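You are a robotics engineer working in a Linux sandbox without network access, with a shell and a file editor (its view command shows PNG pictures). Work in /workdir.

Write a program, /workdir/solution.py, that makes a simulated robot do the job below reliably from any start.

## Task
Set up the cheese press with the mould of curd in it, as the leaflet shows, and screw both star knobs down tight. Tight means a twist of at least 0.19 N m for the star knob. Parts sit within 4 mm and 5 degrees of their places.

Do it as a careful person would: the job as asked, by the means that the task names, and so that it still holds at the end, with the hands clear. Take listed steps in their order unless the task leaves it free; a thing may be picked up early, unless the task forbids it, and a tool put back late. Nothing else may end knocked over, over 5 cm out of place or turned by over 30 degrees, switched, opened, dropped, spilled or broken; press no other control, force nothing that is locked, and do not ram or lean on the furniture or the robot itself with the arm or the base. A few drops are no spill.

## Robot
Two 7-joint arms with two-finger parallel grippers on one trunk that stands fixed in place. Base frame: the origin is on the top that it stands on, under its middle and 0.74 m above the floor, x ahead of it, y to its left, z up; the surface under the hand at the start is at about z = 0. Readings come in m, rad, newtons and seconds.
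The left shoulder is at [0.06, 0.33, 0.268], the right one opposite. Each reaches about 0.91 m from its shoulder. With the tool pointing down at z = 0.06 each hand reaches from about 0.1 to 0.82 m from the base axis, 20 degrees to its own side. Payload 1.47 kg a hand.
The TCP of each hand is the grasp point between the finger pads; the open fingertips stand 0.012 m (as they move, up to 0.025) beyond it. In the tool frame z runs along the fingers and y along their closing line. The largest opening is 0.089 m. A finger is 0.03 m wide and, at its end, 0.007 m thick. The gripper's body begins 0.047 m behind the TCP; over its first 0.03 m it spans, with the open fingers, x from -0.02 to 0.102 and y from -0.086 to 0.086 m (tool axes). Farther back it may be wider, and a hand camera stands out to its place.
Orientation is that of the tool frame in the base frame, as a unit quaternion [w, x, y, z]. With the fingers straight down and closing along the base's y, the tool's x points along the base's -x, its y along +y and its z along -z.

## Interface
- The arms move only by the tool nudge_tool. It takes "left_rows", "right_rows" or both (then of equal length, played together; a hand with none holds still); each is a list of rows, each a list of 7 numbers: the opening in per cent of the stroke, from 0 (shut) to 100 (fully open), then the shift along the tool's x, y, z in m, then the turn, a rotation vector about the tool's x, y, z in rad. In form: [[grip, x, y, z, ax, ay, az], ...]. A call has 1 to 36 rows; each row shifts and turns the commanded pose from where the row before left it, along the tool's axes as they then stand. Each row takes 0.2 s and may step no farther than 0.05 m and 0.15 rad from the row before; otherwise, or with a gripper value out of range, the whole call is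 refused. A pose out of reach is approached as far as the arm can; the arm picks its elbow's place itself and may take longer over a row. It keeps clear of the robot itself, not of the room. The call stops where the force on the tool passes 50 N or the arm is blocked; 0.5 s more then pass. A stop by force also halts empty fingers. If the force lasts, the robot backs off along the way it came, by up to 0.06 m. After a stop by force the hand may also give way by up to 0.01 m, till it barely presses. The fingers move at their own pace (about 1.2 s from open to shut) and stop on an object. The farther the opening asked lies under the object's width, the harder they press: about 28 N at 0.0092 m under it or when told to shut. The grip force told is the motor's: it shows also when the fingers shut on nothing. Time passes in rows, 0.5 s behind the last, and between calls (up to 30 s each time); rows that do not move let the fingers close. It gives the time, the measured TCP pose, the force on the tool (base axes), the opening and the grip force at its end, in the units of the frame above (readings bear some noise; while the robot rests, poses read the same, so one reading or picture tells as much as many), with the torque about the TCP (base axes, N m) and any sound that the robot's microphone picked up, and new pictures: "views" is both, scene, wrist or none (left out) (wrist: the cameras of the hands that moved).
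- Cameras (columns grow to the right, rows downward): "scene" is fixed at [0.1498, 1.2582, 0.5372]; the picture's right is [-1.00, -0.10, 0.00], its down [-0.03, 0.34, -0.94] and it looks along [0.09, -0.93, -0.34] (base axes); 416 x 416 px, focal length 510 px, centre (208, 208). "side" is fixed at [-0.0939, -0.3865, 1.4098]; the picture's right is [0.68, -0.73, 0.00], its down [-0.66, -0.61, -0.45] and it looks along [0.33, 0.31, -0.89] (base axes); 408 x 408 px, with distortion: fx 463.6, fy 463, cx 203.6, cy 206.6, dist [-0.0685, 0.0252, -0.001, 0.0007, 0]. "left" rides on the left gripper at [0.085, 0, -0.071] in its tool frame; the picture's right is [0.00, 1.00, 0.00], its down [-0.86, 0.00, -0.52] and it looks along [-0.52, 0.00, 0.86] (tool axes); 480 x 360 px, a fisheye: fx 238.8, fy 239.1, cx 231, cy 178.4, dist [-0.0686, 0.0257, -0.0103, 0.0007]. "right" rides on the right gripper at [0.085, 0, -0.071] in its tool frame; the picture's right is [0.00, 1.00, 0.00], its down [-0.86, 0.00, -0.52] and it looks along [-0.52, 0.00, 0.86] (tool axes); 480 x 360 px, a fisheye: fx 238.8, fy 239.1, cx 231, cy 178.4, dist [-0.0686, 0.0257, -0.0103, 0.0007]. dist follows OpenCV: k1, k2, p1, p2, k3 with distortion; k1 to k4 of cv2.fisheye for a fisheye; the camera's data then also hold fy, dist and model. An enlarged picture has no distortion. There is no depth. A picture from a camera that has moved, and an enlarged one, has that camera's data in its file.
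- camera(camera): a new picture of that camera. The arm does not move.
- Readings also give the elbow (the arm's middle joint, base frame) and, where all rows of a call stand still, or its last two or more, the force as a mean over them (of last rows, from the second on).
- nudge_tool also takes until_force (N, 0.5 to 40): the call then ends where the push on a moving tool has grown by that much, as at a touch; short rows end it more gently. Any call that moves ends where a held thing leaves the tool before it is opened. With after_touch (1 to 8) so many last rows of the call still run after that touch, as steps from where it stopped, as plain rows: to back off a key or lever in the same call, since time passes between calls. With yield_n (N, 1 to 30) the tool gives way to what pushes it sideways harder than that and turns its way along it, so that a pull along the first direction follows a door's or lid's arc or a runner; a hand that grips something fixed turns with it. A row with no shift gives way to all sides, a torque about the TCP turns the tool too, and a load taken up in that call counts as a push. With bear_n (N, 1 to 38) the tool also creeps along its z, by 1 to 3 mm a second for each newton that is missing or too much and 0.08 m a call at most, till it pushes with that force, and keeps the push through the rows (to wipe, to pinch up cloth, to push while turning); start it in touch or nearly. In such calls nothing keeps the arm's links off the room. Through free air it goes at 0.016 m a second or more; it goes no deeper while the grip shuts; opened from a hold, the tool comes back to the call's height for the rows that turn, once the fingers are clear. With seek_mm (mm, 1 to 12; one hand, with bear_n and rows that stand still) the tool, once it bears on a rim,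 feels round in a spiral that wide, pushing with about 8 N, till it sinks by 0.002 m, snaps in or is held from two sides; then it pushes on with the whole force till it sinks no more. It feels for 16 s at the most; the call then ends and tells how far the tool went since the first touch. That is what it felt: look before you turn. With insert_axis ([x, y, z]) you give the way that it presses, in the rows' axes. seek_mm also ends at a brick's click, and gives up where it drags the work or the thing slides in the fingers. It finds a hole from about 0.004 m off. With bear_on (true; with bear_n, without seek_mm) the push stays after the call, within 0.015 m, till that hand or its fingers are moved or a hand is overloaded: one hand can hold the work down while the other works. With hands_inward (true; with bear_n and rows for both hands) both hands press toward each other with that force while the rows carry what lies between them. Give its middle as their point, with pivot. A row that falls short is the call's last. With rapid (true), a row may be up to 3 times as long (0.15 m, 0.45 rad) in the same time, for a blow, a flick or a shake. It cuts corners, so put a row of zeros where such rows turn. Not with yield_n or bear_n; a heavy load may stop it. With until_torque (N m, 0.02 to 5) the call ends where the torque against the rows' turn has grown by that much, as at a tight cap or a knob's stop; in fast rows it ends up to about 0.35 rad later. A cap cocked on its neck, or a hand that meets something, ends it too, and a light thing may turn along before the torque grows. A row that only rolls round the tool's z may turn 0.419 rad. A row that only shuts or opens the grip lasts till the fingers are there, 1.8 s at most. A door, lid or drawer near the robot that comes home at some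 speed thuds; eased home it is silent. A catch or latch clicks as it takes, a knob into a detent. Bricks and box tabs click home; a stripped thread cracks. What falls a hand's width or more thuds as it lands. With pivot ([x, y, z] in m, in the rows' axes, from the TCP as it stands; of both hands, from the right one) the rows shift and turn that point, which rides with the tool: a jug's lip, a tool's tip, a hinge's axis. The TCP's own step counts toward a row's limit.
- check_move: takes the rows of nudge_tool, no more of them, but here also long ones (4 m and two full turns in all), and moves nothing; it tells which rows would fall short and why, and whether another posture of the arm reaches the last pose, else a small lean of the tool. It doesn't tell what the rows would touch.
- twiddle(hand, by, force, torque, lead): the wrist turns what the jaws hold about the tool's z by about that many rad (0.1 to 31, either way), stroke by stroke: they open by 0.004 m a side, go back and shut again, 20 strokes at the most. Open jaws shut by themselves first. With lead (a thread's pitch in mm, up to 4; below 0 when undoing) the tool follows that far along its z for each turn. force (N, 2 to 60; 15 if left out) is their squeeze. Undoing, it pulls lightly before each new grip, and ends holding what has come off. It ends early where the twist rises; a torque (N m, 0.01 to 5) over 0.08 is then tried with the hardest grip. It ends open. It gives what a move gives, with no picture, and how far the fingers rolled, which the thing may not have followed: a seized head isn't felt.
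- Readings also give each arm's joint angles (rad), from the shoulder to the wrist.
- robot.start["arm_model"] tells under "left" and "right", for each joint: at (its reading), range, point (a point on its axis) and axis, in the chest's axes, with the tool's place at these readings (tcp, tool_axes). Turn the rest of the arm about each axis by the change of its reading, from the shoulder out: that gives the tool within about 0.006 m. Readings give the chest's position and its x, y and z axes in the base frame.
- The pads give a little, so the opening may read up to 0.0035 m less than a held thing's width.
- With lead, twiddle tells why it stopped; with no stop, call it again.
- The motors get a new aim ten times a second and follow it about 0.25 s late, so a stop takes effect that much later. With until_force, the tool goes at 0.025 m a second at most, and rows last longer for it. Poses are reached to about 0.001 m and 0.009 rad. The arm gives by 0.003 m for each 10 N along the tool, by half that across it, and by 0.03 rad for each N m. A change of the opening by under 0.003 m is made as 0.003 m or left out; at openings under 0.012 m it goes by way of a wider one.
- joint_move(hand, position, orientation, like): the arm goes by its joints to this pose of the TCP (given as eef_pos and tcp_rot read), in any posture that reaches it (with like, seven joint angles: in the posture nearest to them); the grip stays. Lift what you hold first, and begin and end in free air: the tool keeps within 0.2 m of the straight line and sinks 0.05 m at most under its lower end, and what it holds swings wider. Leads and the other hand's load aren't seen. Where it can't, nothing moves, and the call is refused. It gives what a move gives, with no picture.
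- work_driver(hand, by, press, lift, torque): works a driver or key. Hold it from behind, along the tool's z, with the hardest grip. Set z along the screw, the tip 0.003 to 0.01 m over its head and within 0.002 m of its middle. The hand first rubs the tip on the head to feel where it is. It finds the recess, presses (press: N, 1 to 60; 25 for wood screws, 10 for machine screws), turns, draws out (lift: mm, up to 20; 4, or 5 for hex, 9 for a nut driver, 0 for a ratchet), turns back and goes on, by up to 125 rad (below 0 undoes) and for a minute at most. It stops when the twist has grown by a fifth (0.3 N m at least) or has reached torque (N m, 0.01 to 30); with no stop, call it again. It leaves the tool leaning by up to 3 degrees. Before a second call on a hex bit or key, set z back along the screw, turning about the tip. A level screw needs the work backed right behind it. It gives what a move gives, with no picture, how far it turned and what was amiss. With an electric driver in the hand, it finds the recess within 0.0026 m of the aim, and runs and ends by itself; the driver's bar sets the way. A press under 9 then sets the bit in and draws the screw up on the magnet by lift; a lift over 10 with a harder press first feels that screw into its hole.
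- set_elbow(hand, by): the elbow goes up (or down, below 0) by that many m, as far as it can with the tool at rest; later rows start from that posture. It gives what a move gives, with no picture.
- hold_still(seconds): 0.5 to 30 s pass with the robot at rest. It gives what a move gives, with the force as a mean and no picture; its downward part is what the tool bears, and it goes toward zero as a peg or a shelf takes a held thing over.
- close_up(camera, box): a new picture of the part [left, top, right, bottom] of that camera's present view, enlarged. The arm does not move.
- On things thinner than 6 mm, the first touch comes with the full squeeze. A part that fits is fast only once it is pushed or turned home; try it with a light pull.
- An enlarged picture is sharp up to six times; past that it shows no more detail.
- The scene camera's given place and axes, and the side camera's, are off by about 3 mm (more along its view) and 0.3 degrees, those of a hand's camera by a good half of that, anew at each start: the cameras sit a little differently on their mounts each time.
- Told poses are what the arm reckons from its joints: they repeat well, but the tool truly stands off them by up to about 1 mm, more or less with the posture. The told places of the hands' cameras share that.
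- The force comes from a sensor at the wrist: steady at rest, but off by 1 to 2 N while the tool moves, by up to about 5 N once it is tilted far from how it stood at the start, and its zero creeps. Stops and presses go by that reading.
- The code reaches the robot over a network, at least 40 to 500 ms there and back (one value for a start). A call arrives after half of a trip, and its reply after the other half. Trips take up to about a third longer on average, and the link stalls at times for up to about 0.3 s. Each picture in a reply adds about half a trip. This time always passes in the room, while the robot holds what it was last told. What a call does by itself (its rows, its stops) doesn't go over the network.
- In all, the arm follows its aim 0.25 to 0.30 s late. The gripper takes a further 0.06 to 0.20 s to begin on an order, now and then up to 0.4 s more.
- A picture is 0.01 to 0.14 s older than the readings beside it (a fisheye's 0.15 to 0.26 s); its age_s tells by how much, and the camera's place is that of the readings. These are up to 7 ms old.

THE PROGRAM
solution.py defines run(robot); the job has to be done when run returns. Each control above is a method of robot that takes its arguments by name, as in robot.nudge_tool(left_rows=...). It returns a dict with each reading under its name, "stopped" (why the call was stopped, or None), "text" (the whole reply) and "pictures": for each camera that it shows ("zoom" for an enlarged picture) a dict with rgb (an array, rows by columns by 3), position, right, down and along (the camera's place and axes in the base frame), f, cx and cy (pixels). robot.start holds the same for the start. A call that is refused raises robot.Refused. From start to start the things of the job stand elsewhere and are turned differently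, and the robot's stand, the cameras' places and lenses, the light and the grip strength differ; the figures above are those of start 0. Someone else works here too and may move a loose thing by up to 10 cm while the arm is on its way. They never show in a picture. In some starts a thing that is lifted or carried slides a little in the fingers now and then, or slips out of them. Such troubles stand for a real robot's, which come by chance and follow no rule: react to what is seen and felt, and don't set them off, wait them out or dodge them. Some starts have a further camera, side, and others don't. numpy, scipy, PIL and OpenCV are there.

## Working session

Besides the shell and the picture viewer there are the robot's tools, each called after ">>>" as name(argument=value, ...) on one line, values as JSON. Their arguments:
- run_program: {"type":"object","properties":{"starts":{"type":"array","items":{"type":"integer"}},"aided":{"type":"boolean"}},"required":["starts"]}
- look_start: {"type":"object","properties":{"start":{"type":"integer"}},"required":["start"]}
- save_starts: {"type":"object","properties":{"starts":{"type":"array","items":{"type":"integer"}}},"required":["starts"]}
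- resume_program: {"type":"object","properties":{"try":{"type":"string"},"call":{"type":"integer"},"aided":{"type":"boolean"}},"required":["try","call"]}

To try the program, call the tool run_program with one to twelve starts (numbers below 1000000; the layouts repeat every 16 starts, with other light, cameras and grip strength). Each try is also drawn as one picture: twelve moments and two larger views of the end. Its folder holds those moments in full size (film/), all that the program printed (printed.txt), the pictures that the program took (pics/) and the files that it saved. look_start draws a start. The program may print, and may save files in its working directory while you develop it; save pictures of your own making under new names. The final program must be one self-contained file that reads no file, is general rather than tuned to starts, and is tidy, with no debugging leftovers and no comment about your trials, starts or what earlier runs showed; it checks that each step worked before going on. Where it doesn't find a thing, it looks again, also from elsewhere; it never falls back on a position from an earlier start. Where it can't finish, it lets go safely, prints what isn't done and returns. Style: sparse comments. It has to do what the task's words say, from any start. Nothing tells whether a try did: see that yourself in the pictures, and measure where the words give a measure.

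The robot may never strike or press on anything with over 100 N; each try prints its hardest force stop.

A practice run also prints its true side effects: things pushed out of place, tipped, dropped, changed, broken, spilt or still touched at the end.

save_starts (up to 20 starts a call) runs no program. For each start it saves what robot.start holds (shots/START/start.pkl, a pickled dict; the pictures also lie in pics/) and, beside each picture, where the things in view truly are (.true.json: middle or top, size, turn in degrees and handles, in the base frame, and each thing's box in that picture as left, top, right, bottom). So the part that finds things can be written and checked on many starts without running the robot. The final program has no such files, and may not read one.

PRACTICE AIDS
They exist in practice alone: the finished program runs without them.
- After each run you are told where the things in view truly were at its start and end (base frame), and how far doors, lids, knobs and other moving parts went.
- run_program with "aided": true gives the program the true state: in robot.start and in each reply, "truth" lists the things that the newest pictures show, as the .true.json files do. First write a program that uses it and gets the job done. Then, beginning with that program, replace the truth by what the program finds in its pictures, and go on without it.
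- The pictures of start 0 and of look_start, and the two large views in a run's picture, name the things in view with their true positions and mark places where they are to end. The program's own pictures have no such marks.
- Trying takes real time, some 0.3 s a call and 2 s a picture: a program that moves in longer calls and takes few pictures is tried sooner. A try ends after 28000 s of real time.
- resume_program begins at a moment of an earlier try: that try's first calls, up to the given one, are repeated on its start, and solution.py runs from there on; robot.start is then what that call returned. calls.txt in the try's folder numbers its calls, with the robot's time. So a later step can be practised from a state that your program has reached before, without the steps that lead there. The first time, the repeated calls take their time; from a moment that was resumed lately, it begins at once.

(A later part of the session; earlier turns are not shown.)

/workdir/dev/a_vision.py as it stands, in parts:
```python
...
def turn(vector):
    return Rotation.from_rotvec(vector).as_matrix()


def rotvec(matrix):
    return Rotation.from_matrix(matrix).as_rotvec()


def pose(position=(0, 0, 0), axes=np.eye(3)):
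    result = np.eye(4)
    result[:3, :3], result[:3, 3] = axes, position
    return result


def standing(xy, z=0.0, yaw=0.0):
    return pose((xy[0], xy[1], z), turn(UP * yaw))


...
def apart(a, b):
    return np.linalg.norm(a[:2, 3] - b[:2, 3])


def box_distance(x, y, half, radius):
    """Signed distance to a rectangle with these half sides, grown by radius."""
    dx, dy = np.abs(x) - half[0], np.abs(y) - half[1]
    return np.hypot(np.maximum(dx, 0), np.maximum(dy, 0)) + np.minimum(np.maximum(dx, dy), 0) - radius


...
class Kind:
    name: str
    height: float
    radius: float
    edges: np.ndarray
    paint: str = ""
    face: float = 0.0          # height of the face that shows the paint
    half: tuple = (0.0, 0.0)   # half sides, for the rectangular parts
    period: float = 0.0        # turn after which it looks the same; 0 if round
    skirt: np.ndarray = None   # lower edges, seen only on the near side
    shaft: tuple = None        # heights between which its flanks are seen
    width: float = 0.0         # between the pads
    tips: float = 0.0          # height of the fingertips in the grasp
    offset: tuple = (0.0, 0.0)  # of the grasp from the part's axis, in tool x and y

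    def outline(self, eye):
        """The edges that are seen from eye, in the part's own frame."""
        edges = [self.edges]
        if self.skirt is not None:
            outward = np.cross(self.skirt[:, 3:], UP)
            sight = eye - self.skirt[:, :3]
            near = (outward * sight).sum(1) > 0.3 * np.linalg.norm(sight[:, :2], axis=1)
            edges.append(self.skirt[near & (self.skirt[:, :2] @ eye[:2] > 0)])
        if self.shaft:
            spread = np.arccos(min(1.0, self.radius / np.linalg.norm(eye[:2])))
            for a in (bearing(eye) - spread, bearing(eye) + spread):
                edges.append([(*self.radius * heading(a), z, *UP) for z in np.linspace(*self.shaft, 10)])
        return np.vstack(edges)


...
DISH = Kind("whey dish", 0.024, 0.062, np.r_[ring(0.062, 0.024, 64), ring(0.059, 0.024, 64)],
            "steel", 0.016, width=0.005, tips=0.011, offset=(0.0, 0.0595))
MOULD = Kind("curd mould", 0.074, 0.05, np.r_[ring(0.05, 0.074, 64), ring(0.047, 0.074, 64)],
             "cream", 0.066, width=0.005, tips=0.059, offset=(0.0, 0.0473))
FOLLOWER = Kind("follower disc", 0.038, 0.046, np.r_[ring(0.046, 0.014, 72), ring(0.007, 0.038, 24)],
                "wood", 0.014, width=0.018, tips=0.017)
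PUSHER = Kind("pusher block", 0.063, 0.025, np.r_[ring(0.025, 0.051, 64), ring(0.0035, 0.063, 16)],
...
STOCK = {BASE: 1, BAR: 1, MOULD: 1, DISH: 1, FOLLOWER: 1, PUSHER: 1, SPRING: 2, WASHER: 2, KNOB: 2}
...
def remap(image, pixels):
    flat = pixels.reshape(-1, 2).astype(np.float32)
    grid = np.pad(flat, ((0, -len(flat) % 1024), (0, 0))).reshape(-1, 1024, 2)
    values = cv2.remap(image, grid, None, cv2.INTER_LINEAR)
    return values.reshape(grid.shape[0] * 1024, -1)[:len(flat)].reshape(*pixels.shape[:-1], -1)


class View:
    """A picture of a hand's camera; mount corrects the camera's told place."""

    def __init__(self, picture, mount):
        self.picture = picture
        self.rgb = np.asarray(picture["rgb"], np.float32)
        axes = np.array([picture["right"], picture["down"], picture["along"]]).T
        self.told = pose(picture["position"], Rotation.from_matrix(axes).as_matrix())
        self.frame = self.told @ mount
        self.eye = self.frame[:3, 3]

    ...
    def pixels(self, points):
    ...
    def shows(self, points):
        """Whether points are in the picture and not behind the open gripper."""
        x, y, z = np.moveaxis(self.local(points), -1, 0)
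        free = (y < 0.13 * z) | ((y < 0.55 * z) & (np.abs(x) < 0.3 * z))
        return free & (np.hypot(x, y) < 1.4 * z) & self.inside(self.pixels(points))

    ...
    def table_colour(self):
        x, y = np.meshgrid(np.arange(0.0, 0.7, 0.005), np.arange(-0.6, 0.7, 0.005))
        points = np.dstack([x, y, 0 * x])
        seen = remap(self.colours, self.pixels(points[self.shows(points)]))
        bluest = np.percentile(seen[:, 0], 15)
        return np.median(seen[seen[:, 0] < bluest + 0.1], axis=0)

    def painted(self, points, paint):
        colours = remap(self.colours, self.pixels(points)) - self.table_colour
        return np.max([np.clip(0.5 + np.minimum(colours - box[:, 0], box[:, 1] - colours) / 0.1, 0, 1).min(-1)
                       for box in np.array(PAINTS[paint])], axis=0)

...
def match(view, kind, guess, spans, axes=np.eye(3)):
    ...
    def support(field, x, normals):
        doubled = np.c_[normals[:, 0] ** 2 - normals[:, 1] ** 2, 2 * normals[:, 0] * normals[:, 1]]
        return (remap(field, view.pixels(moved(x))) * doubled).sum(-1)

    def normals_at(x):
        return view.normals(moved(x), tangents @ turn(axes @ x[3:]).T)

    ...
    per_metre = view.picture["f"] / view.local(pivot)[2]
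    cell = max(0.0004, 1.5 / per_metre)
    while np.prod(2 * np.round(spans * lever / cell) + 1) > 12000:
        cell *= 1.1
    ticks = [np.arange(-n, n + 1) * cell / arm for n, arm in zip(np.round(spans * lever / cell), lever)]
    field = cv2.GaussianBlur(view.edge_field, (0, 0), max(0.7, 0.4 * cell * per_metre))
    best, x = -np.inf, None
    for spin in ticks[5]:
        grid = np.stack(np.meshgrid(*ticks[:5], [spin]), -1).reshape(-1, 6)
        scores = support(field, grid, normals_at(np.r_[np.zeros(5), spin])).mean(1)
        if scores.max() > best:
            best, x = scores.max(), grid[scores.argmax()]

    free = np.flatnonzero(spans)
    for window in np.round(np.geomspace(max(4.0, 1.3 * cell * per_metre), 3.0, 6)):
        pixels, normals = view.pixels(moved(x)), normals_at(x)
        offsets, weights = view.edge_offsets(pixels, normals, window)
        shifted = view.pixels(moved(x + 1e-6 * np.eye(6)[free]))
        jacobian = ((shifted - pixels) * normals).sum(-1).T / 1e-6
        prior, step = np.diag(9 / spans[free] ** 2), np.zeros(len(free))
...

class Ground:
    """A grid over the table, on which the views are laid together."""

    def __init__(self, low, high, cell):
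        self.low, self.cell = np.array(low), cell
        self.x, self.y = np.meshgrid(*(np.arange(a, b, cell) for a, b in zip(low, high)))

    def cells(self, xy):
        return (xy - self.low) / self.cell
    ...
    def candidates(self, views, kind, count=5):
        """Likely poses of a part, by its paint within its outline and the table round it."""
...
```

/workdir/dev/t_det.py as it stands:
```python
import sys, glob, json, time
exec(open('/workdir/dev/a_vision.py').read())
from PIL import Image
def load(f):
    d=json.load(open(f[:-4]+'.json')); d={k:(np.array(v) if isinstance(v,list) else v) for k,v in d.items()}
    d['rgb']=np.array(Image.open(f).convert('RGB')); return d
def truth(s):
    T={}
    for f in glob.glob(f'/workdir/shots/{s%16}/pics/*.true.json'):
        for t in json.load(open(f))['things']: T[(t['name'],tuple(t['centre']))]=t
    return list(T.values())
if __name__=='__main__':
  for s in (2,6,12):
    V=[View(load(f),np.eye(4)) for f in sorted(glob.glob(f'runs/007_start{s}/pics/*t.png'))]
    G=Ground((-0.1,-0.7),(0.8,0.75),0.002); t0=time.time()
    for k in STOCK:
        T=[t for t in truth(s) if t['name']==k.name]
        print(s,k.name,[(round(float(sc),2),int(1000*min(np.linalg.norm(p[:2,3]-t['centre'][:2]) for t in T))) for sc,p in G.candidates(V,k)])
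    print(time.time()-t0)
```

```bash
cd /workdir && cp dev/a_vision.py dev/a_vision_v0.py && python - <<'E'
s=open('dev/a_vision.py').read()
s=s[:s.index("class Ground:")]
s=s.replace('''    def __init__(self, picture, mount):
        self.picture = picture
        self.rgb = np.asarray(picture["rgb"], np.float32)
        axes = np.array([picture["right"], picture["down"], picture["along"]]).T
        self.told = pose(picture["position"], Rotation.from_matrix(axes).as_matrix())
        self.frame = self.told @ mount
''','''    def __init__(self, picture, mount, told=None):
        self.picture = picture
        self.rgb = np.asarray(picture["rgb"], np.float32)
        axes = np.array([picture["right"], picture["down"], picture["along"]]).T
        self.told = pose(picture["position"], turn(rotvec(axes))) if told is None else told
        self.frame = self.told @ mount
''')
s=s.replace('''def box_distance(x, y, half, radius):
    """Signed distance to a rectangle with these half sides, grown by radius."""
    dx, dy = np.abs(x) - half[0], np.abs(y) - half[1]
    return np.hypot(np.maximum(dx, 0), np.maximum(dy, 0)) + np.minimum(np.maximum(dx, dy), 0) - radius
''','''def corner_distance(a, b):
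    """Signed distance to a corner, from the signed distances to its two sides."""
    return np.hypot(np.maximum(a, 0), np.maximum(b, 0)) + np.minimum(np.maximum(a, b), 0)


def line(start, end, step, spin):
    """Poses from start to end, no more than step and spin apart."""
    shift, twist = end[:3, 3] - start[:3, 3], rotvec(end[:3, :3] @ start[:3, :3].T)
    count = int(max(np.linalg.norm(shift) / step, np.linalg.norm(twist) / spin)) + 1
    return [pose(start[:3, 3] + t * shift, turn(t * twist) @ start[:3, :3]) for t in np.arange(1, count + 1) / count]
''')
s=s.replace('''    def outline(self, eye):''','''    @property
    def extent(self):
        return np.hypot(*self.half) + self.radius

    def distance(self, frame, points):
        """Level distance of points from the part's footprint."""
        x, y = np.moveaxis((points[..., :2] - frame[:2, 3]) @ frame[:2, :2], -1, 0)
        return corner_distance(np.abs(x) - self.half[0], np.abs(y) - self.half[1]) - self.radius

    def outline(self, eye):''')
s=s.replace('''    offset: tuple = (0.0, 0.0)  # of the grasp from the part's axis, in tool x and y
''','''    floor: float = 0.002       # lowest height that a pad's corner may take
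    offset: tuple = (0.0, 0.0)  # of the grasp from the part's axis, in tool x and y
''')
s=s.replace('tips=0.011, offset','tips=0.011, floor=0.008, offset').replace('tips=0.059, offset','tips=0.059, floor=0.058, offset').replace('width=0.018, tips=0.017)','width=0.018, tips=0.017, floor=0.0165)')
s=s.replace('''        x, y = np.meshgrid(np.arange(0.0, 0.7, 0.005), np.arange(-0.6, 0.7, 0.005))
        points = np.dstack([x, y, 0 * x])
''','''        points = grid((0.0, -0.6), (0.7, 0.7), 0.005)
''')
s=s.replace('''    grid = np.pad(flat, ((0, -len(flat) % 1024), (0, 0))).reshape(-1, 1024, 2)
    values = cv2.remap(image, grid, None, cv2.INTER_LINEAR)
    return values.reshape(grid.shape[0] * 1024, -1)[:len(flat)].reshape(*pixels.shape[:-1], -1)
''','''    block = np.pad(flat, ((0, -len(flat) % 1024), (0, 0))).reshape(-1, 1024, 2)
    values = cv2.remap(image, block, None, cv2.INTER_LINEAR, borderMode=cv2.BORDER_CONSTANT)
    return values.reshape(len(block) * 1024, -1)[:len(flat)].reshape(*pixels.shape[:-1], -1)


def grid(low, high, cell, z=0.0):
    x, y = np.meshgrid(*(np.arange(a, b, cell) for a, b in zip(low, high)))
    return np.dstack([x, y, 0 * x + z])
''')
s=s.replace('''        grid = np.stack(np.meshgrid(*ticks[:5], [spin]), -1).reshape(-1, 6)
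        scores = support(field, grid, normals_at(np.r_[np.zeros(5), spin])).mean(1)
        if scores.max() > best:
            best, x = scores.max(), grid[scores.argmax()]''','''        trials = np.stack(np.meshgrid(*ticks[:5], [spin]), -1).reshape(-1, 6)
        scores = support(field, trials, normals_at(np.r_[np.zeros(5), spin])).mean(1)
        if scores.max() > best:
            best, x = scores.max(), trials[scores.argmax()]''')
s+='''def candidates(view, kind, cell=0.002):
    """Scored guesses at a part on the table: its paint within its outline, and bare table round it."""
    points = grid(view.eye[:2] - 0.45, view.eye[:2] + 0.45, cell, kind.face)
    shown = view.shows(points)
    table = view.painted(points, "table")
    inner = (shown * (1 - table) * (0.5 + 0.5 * view.painted(points, kind.paint))).astype(np.float32)
    outer = (shown * table).astype(np.float32)
    size = (int((kind.extent + 0.015) / cell) + 0.1) * cell
    stencil = grid((-size, -size), (size + cell / 2, size + cell / 2), cell)
    best, yaws = np.zeros_like(inner), np.zeros_like(inner)
    for yaw in np.radians(np.arange(0, 180, 3)) if any(kind.half) else [0.0]:
        distance = kind.distance(standing((0, 0), 0, yaw), stencil)
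        body, margin = distance < -0.002, (distance > 0.004) & (distance < 0.013)
        score = cv2.filter2D(inner, -1, body / body.sum()) * cv2.filter2D(outer, -1, margin / margin.sum())
        yaws[score > best] = yaw
        best = np.maximum(best, score)
    found = []
    while len(found) < 6 and best.max() > 0.25:
        at = np.unravel_index(best.argmax(), best.shape)
        found.append((best[at], kind, standing(points[at], 0, yaws[at])))
        best[kind.distance(found[-1][2], points) < kind.radius + kind.half[1]] = 0
    return found
'''
open('dev/a_vision.py','w').write(s)
E
cat > dev/t_det2.py <<'E'
exec(open('dev/t_det.py').read().split("if __name__")[0])
for s in (2,6,12):
  for f in sorted(glob.glob(f'runs/007_start{s}/pics/*t.png')):
    v=View(load(f),np.eye(4)); t0=time.time()
    C=sorted([c for k in STOCK for c in candidates(v,k)],key=lambda c:-c[0]); out=[]; done=[]
    for sc,k,p in C:
        if np.linalg.norm(p[:2,3]-v.eye[:2])>0.33: continue
        if any(kk.distance(pp,p[:,3])<0.01 for kk,pp in done): continue
        d=min(np.linalg.norm(p[:2,3]-t['centre'][:2]) for t in truth(s) if t['name']==k.name)
        if d<0.02: done.append((k,p)); out.append(f"{k.name.split()[-1]}:{sc:.2f}/{int(d*1000)}")
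        else: out.append(f"[{k.name.split()[-1]}:{sc:.2f}]")
    print(s,f[-14:],round(time.time()-t0,1),' '.join(out))
E
python dev/t_det2.py
```

```text
2 s/000_left.png 2.5 spring:1.00/2 [washer:0.47] [washer:0.46] [washer:0.42] [washer:0.39] [dish:0.39] [dish:0.37] [bar:0.36] [mould:0.35] [mould:0.32] [bar:0.32] [disc:0.31] [block:0.30] [dish:0.30] [knob:0.29] [block:0.29] [spring:0.29] [block:0.28] [mould:0.28] [disc:0.28] [base:0.28] [block:0.28] [dish:0.27] [bar:0.27] [spring:0.25] [knob:0.25]
2 /000_right.png 2.4 dish:0.97/3 knob:0.95/1 base:0.78/2 mould:0.64/11 [block:0.61] [washer:0.52] [washer:0.48] [washer:0.47] bar:0.45/10 [spring:0.41] [spring:0.35] [knob:0.29] [mould:0.28]
2 s/008_left.png 2.3 disc:0.98/3 dish:0.97/2 spring:0.85/2 [dish:0.72] spring:0.71/17 [washer:0.49] spring:0.44/5 [bar:0.36] [mould:0.35] [bar:0.32] [bar:0.30] [bar:0.29] [block:0.28]
2 s/010_left.png 2.3 disc:0.88/9 spring:0.71/17 spring:0.41/5 [washer:0.41] [dish:0.35] [bar:0.33] [dish:0.31] [dish:0.29] [dish:0.29] [mould:0.27] [mould:0.27]
2 s/012_left.png 2.4 dish:0.93/2 [spring:0.73] spring:0.73/4 [base:0.52] [washer:0.51] [bar:0.46] [dish:0.42] [disc:0.39] [bar:0.38] [disc:0.37] [block:0.37] [bar:0.36] [mould:0.35] [bar:0.34] [mould:0.33] [dish:0.31] [base:0.29] [dish:0.29] [block:0.28] [disc:0.26]
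2 s/015_left.png 2.3 dish:0.98/6 bar:0.75/8 spring:0.75/3 spring:0.74/8 spring:0.67/17 knob:0.57/10 [spring:0.52] [bar:0.51] [washer:0.49] [mould:0.47] [washer:0.46] [disc:0.45] [disc:0.45] base:0.44/15 [dish:0.42] [bar:0.33] [bar:0.33] [mould:0.29]
2 s/017_left.png 2.4 bar:0.92/4 spring:0.80/2 [dish:0.67] [knob:0.62] knob:0.60/3 [washer:0.41] [knob:0.38] [bar:0.37] [disc:0.34] [mould:0.34] [bar:0.32] [spring:0.31] [block:0.30] [bar:0.28] [bar:0.28] [base:0.26] [dish:0.26]
2 /047_right.png 2.5 washer:1.00/0 knob:0.92/0 washer:0.80/2 [dish:0.67] block:0.64/3 [washer:0.47] [block:0.43] [knob:0.40] [washer:0.40] [bar:0.33] [mould:0.33] [bar:0.32] [block:0.30] [mould:0.30] [block:0.29] [block:0.29] [block:0.28] [spring:0.28] [mould:0.27] [disc:0.25]
2 /050_right.png 2.4 [dish:0.77] mould:0.60/1 knob:0.56/6 [washer:0.49] [knob:0.41] [block:0.40] [washer:0.39] [bar:0.36] [knob:0.36] [disc:0.35] [block:0.35] [washer:0.32] [knob:0.30] [block:0.29] [block:0.29] [spring:0.28] [mould:0.27] [bar:0.26]
2 /052_right.png 2.5 [dish:0.72] knob:0.61/3 mould:0.60/4 [base:0.51] [knob:0.46] [bar:0.42] [bar:0.42] [washer:0.41] [mould:0.38] [dish:0.38] [disc:0.37] [washer:0.37] [mould:0.37] [dish:0.35] [knob:0.35] [mould:0.34] [washer:0.33] [knob:0.33] [dish:0.33] [bar:0.33] [disc:0.32] [bar:0.31] [disc:0.31] [mould:0.30] [knob:0.29] [spring:0.29] [block:0.27] [block:0.27] [disc:0.26] [block:0.26]
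2 /055_right.png 2.5 washer:0.93/0 washer:0.92/1 knob:0.92/0 block:0.69/1 bar:0.62/5 knob:0.55/5 [bar:0.49] [base:0.47] [washer:0.46] [washer:0.46] [disc:0.45] [disc:0.44] [bar:0.38] [bar:0.32] [bar:0.31] [block:0.30] [mould:0.30] [mould:0.29] [mould:0.26]
2 /057_right.png 2.4 washer:0.99/2 washer:0.94/1 bar:0.93/1 [dish:0.64] [knob:0.64] knob:0.57/3 [block:0.56] [washer:0.47] [knob:0.39] [bar:0.38] [bar:0.37] [spring:0.33] [bar:0.33] [mould:0.31] [bar:0.30] [base:0.29] [disc:0.26] [base:0.26] [dish:0.26]
6 s/000_left.png 2.4 dish:1.00/4 spring:0.73/1 [spring:0.62] [base:0.58] [bar:0.54] spring:0.53/13 [washer:0.49] [washer:0.49] [bar:0.47] [washer:0.45] [disc:0.44] [disc:0.43] [washer:0.43] [washer:0.41] [bar:0.37] [dish:0.37] [dish:0.33] [mould:0.32] [disc:0.30] [mould:0.30] [knob:0.29] [disc:0.28] [dish:0.28] [block:0.27] [knob:0.26] [base:0.26] [block:0.25] [knob:0.25]
6 /000_right.png 2.4 base:0.89/3 [dish:0.64] mould:0.60/5 washer:0.60/6 [washer:0.45] [washer:0.43] [washer:0.43] [knob:0.40] [spring:0.39] [spring:0.35] [dish:0.33] [knob:0.33] [spring:0.33] [mould:0.29] [block:0.27] [block:0.27] [block:0.27] [block:0.26]
6 s/008_left.png 2.4 spring:0.73/3 [dish:0.70] [mould:0.60] spring:0.51/19 [bar:0.39] [mould:0.39] [mould:0.38] [bar:0.35] [washer:0.33] [washer:0.33] [bar:0.30] [bar:0.29] [block:0.28] [base:0.28] [block:0.26] [base:0.25] [disc:0.25]
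6 s/010_left.png 2.4 [dish:0.45] [washer:0.44] [bar:0.32] [washer:0.31] [washer:0.31] [washer:0.30] [spring:0.30] [spring:0.30] [mould:0.29] [base:0.29] [dish:0.29] [knob:0.29] [bar:0.29] [bar:0.28] [knob:0.27] [block:0.27] [bar:0.26] [block:0.26] [block:0.26] [bar:0.25]
6 s/013_left.png 2.5 dish:0.76/3 [washer:0.35] [bar:0.34] [dish:0.31] [bar:0.30] [dish:0.30] [dish:0.30] [dish:0.29] [knob:0.28] [bar:0.28] [disc:0.28] [block:0.27] [knob:0.27] [block:0.26] [disc:0.25] [block:0.25] [block:0.25]
6 s/015_left.png 2.4 dish:1.00/2 disc:0.91/4 spring:0.73/3 bar:0.71/4 [spring:0.67] spring:0.63/13 [base:0.51] [bar:0.50] [bar:0.47] [washer:0.45] [disc:0.44] spring:0.41/9 [bar:0.37] [block:0.34] [bar:0.34] [mould:0.31]
6 s/018_left.png 2.5 disc:0.98/2 spring:0.97/1 bar:0.90/3 spring:0.74/2 [dish:0.67] [spring:0.60] [knob:0.60] knob:0.56/2 [knob:0.51] [washer:0.48] [mould:0.46] [disc:0.44] [bar:0.42] [bar:0.39] [spring:0.35] [bar:0.35] [base:0.30] [block:0.30] [base:0.30] [dish:0.26]
6 /048_right.png 2.3 washer:1.00/3 [dish:0.88] mould:0.80/4 [dish:0.71] [base:0.51] [bar:0.50] [washer:0.47] [washer:0.47] [disc:0.46] [knob:0.45] [block:0.44] block:0.43/10 [disc:0.42] [bar:0.38] [mould:0.37] [knob:0.36] [block:0.32] [bar:0.32] [bar:0.30] [mould:0.30] [block:0.29] [block:0.28] [mould:0.25] [disc:0.25] [dish:0.25]
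6 /051_right.png 2.3 [dish:0.63] [base:0.49] mould:0.49/4 [knob:0.44] [bar:0.38] [disc:0.38] [bar:0.37] [bar:0.37] [washer:0.36] [bar:0.36] [knob:0.34] [block:0.33] [washer:0.32] [washer:0.31] [washer:0.31] [washer:0.31] [bar:0.29] [mould:0.28] [knob:0.26] [disc:0.25]
6 /053_right.png 2.4 base:0.63/1 [bar:0.37] [washer:0.37] [dish:0.35] [knob:0.34] [spring:0.29] [base:0.29] [spring:0.28] [block:0.28] [knob:0.27]
6 /056_right.png 2.5 dish:0.99/5 washer:0.99/4 spring:0.75/5 bar:0.68/7 [spring:0.66] mould:0.60/0 base:0.57/15 knob:0.55/9 knob:0.54/9 [washer:0.52] [knob:0.44] [spring:0.42] [mould:0.35] [block:0.34] [bar:0.34] [mould:0.31] [block:0.30]
6 /058_right.png 2.4 washer:1.00/3 washer:0.98/5 bar:0.93/4 knob:0.90/4 spring:0.76/5 block:0.70/6 [dish:0.66] [knob:0.66] spring:0.65/17 knob:0.55/3 [knob:0.52] [washer:0.51] [bar:0.51] [washer:0.49] [mould:0.49] [bar:0.43] [mould:0.41] [disc:0.38] [bar:0.37] [bar:0.35] [block:0.31] [base:0.30] [block:0.30] [base:0.28] [dish:0.26] [dish:0.25]
12 s/000_left.png 2.4 disc:0.95/3 [spring:0.73] [bar:0.41] [washer:0.39] [bar:0.39] [block:0.38] [bar:0.35] [base:0.30] [block:0.30] [bar:0.30] [bar:0.30] [bar:0.29] [block:0.29] [mould:0.29] [disc:0.29] [mould:0.27] [disc:0.25]
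12 /000_right.png 2.3 knob:0.99/6 washer:0.98/3 base:0.85/1 block:0.77/5 [dish:0.57] [mould:0.48] [washer:0.45] [washer:0.44] [spring:0.35] [spring:0.32] [bar:0.31] [disc:0.30]
12 s/008_left.png 2.4 spring:0.96/1 disc:0.95/2 knob:0.94/0 spring:0.72/10 [dish:0.71] [base:0.54] spring:0.51/12 [bar:0.45] dish:0.43/15 [washer:0.43] [disc:0.42] [mould:0.39] [disc:0.37] [bar:0.34] [block:0.32] [block:0.28] [block:0.27]
12 s/010_left.png 2.4 dish:0.95/2 knob:0.94/5 [spring:0.69] spring:0.51/5 [washer:0.46] [bar:0.41] [washer:0.41] [block:0.39] [disc:0.38] [bar:0.35] [dish:0.34] [dish:0.34] [spring:0.34] [bar:0.32] [block:0.31] [block:0.31] [dish:0.29] [knob:0.28] [mould:0.28]
12 s/013_left.png 2.4 knob:0.91/2 base:0.70/3 [dish:0.66] mould:0.59/1 [block:0.58] [knob:0.54] [washer:0.47] [washer:0.46] [dish:0.42] [disc:0.36] [knob:0.35] [bar:0.35] [block:0.32] [dish:0.32] [mould:0.31] [block:0.28] [base:0.26]
12 s/015_left.png 2.4 washer:1.00/2 knob:0.93/2 washer:0.92/2 spring:0.73/4 block:0.73/3 [spring:0.72] spring:0.71/15 base:0.69/15 bar:0.62/5 spring:0.58/7 [washer:0.56] [spring:0.42] [bar:0.37] [block:0.36] [mould:0.34] [mould:0.33] [mould:0.32] [block:0.30] [dish:0.28]
12 s/017_left.png 2.4 washer:1.00/1 knob:0.97/5 bar:0.87/0 spring:0.75/3 [dish:0.68] spring:0.61/19 [spring:0.60] [knob:0.56] [bar:0.54] [washer:0.49] [washer:0.49] [disc:0.46] [disc:0.45] [knob:0.41] [knob:0.41] [mould:0.39] [bar:0.37] [bar:0.36] [bar:0.35] [mould:0.35] [spring:0.32] [block:0.30] [base:0.29] [base:0.27] [dish:0.26] [base:0.26]
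12 /041_right.png 2.4 [dish:0.71] [mould:0.35] [washer:0.32] [block:0.31] [block:0.31] [block:0.30] [bar:0.27]
12 /044_right.png 2.4 [washer:0.32] [block:0.30] [block:0.30] [bar:0.30] [knob:0.27]
12 /046_right.png 2.4 knob:0.97/1 washer:0.87/3 [dish:0.80] mould:0.68/1 [knob:0.57] [washer:0.46] block:0.40/18 [disc:0.38] [washer:0.38] [dish:0.36] [bar:0.34] [block:0.31] [block:0.30] [block:0.29] [mould:0.27]
12 /049_right.png 2.4 washer:0.97/1 block:0.93/2 bar:0.58/3 [base:0.55] [bar:0.50] [washer:0.43] [disc:0.42] [bar:0.40] [mould:0.31] [block:0.30] [bar:0.29] [block:0.29] [mould:0.27] [mould:0.26]
12 /051_right.png 2.4 bar:0.90/1 [dish:0.67] [knob:0.62] [knob:0.54] [bar:0.51] [washer:0.48] [washer:0.43] [disc:0.42] [knob:0.38] [knob:0.38] [bar:0.36] [bar:0.36] [mould:0.35] [spring:0.33] [bar:0.31] [block:0.31] [spring:0.30] [spring:0.30] [base:0.28] [base:0.28] [mould:0.25]
```

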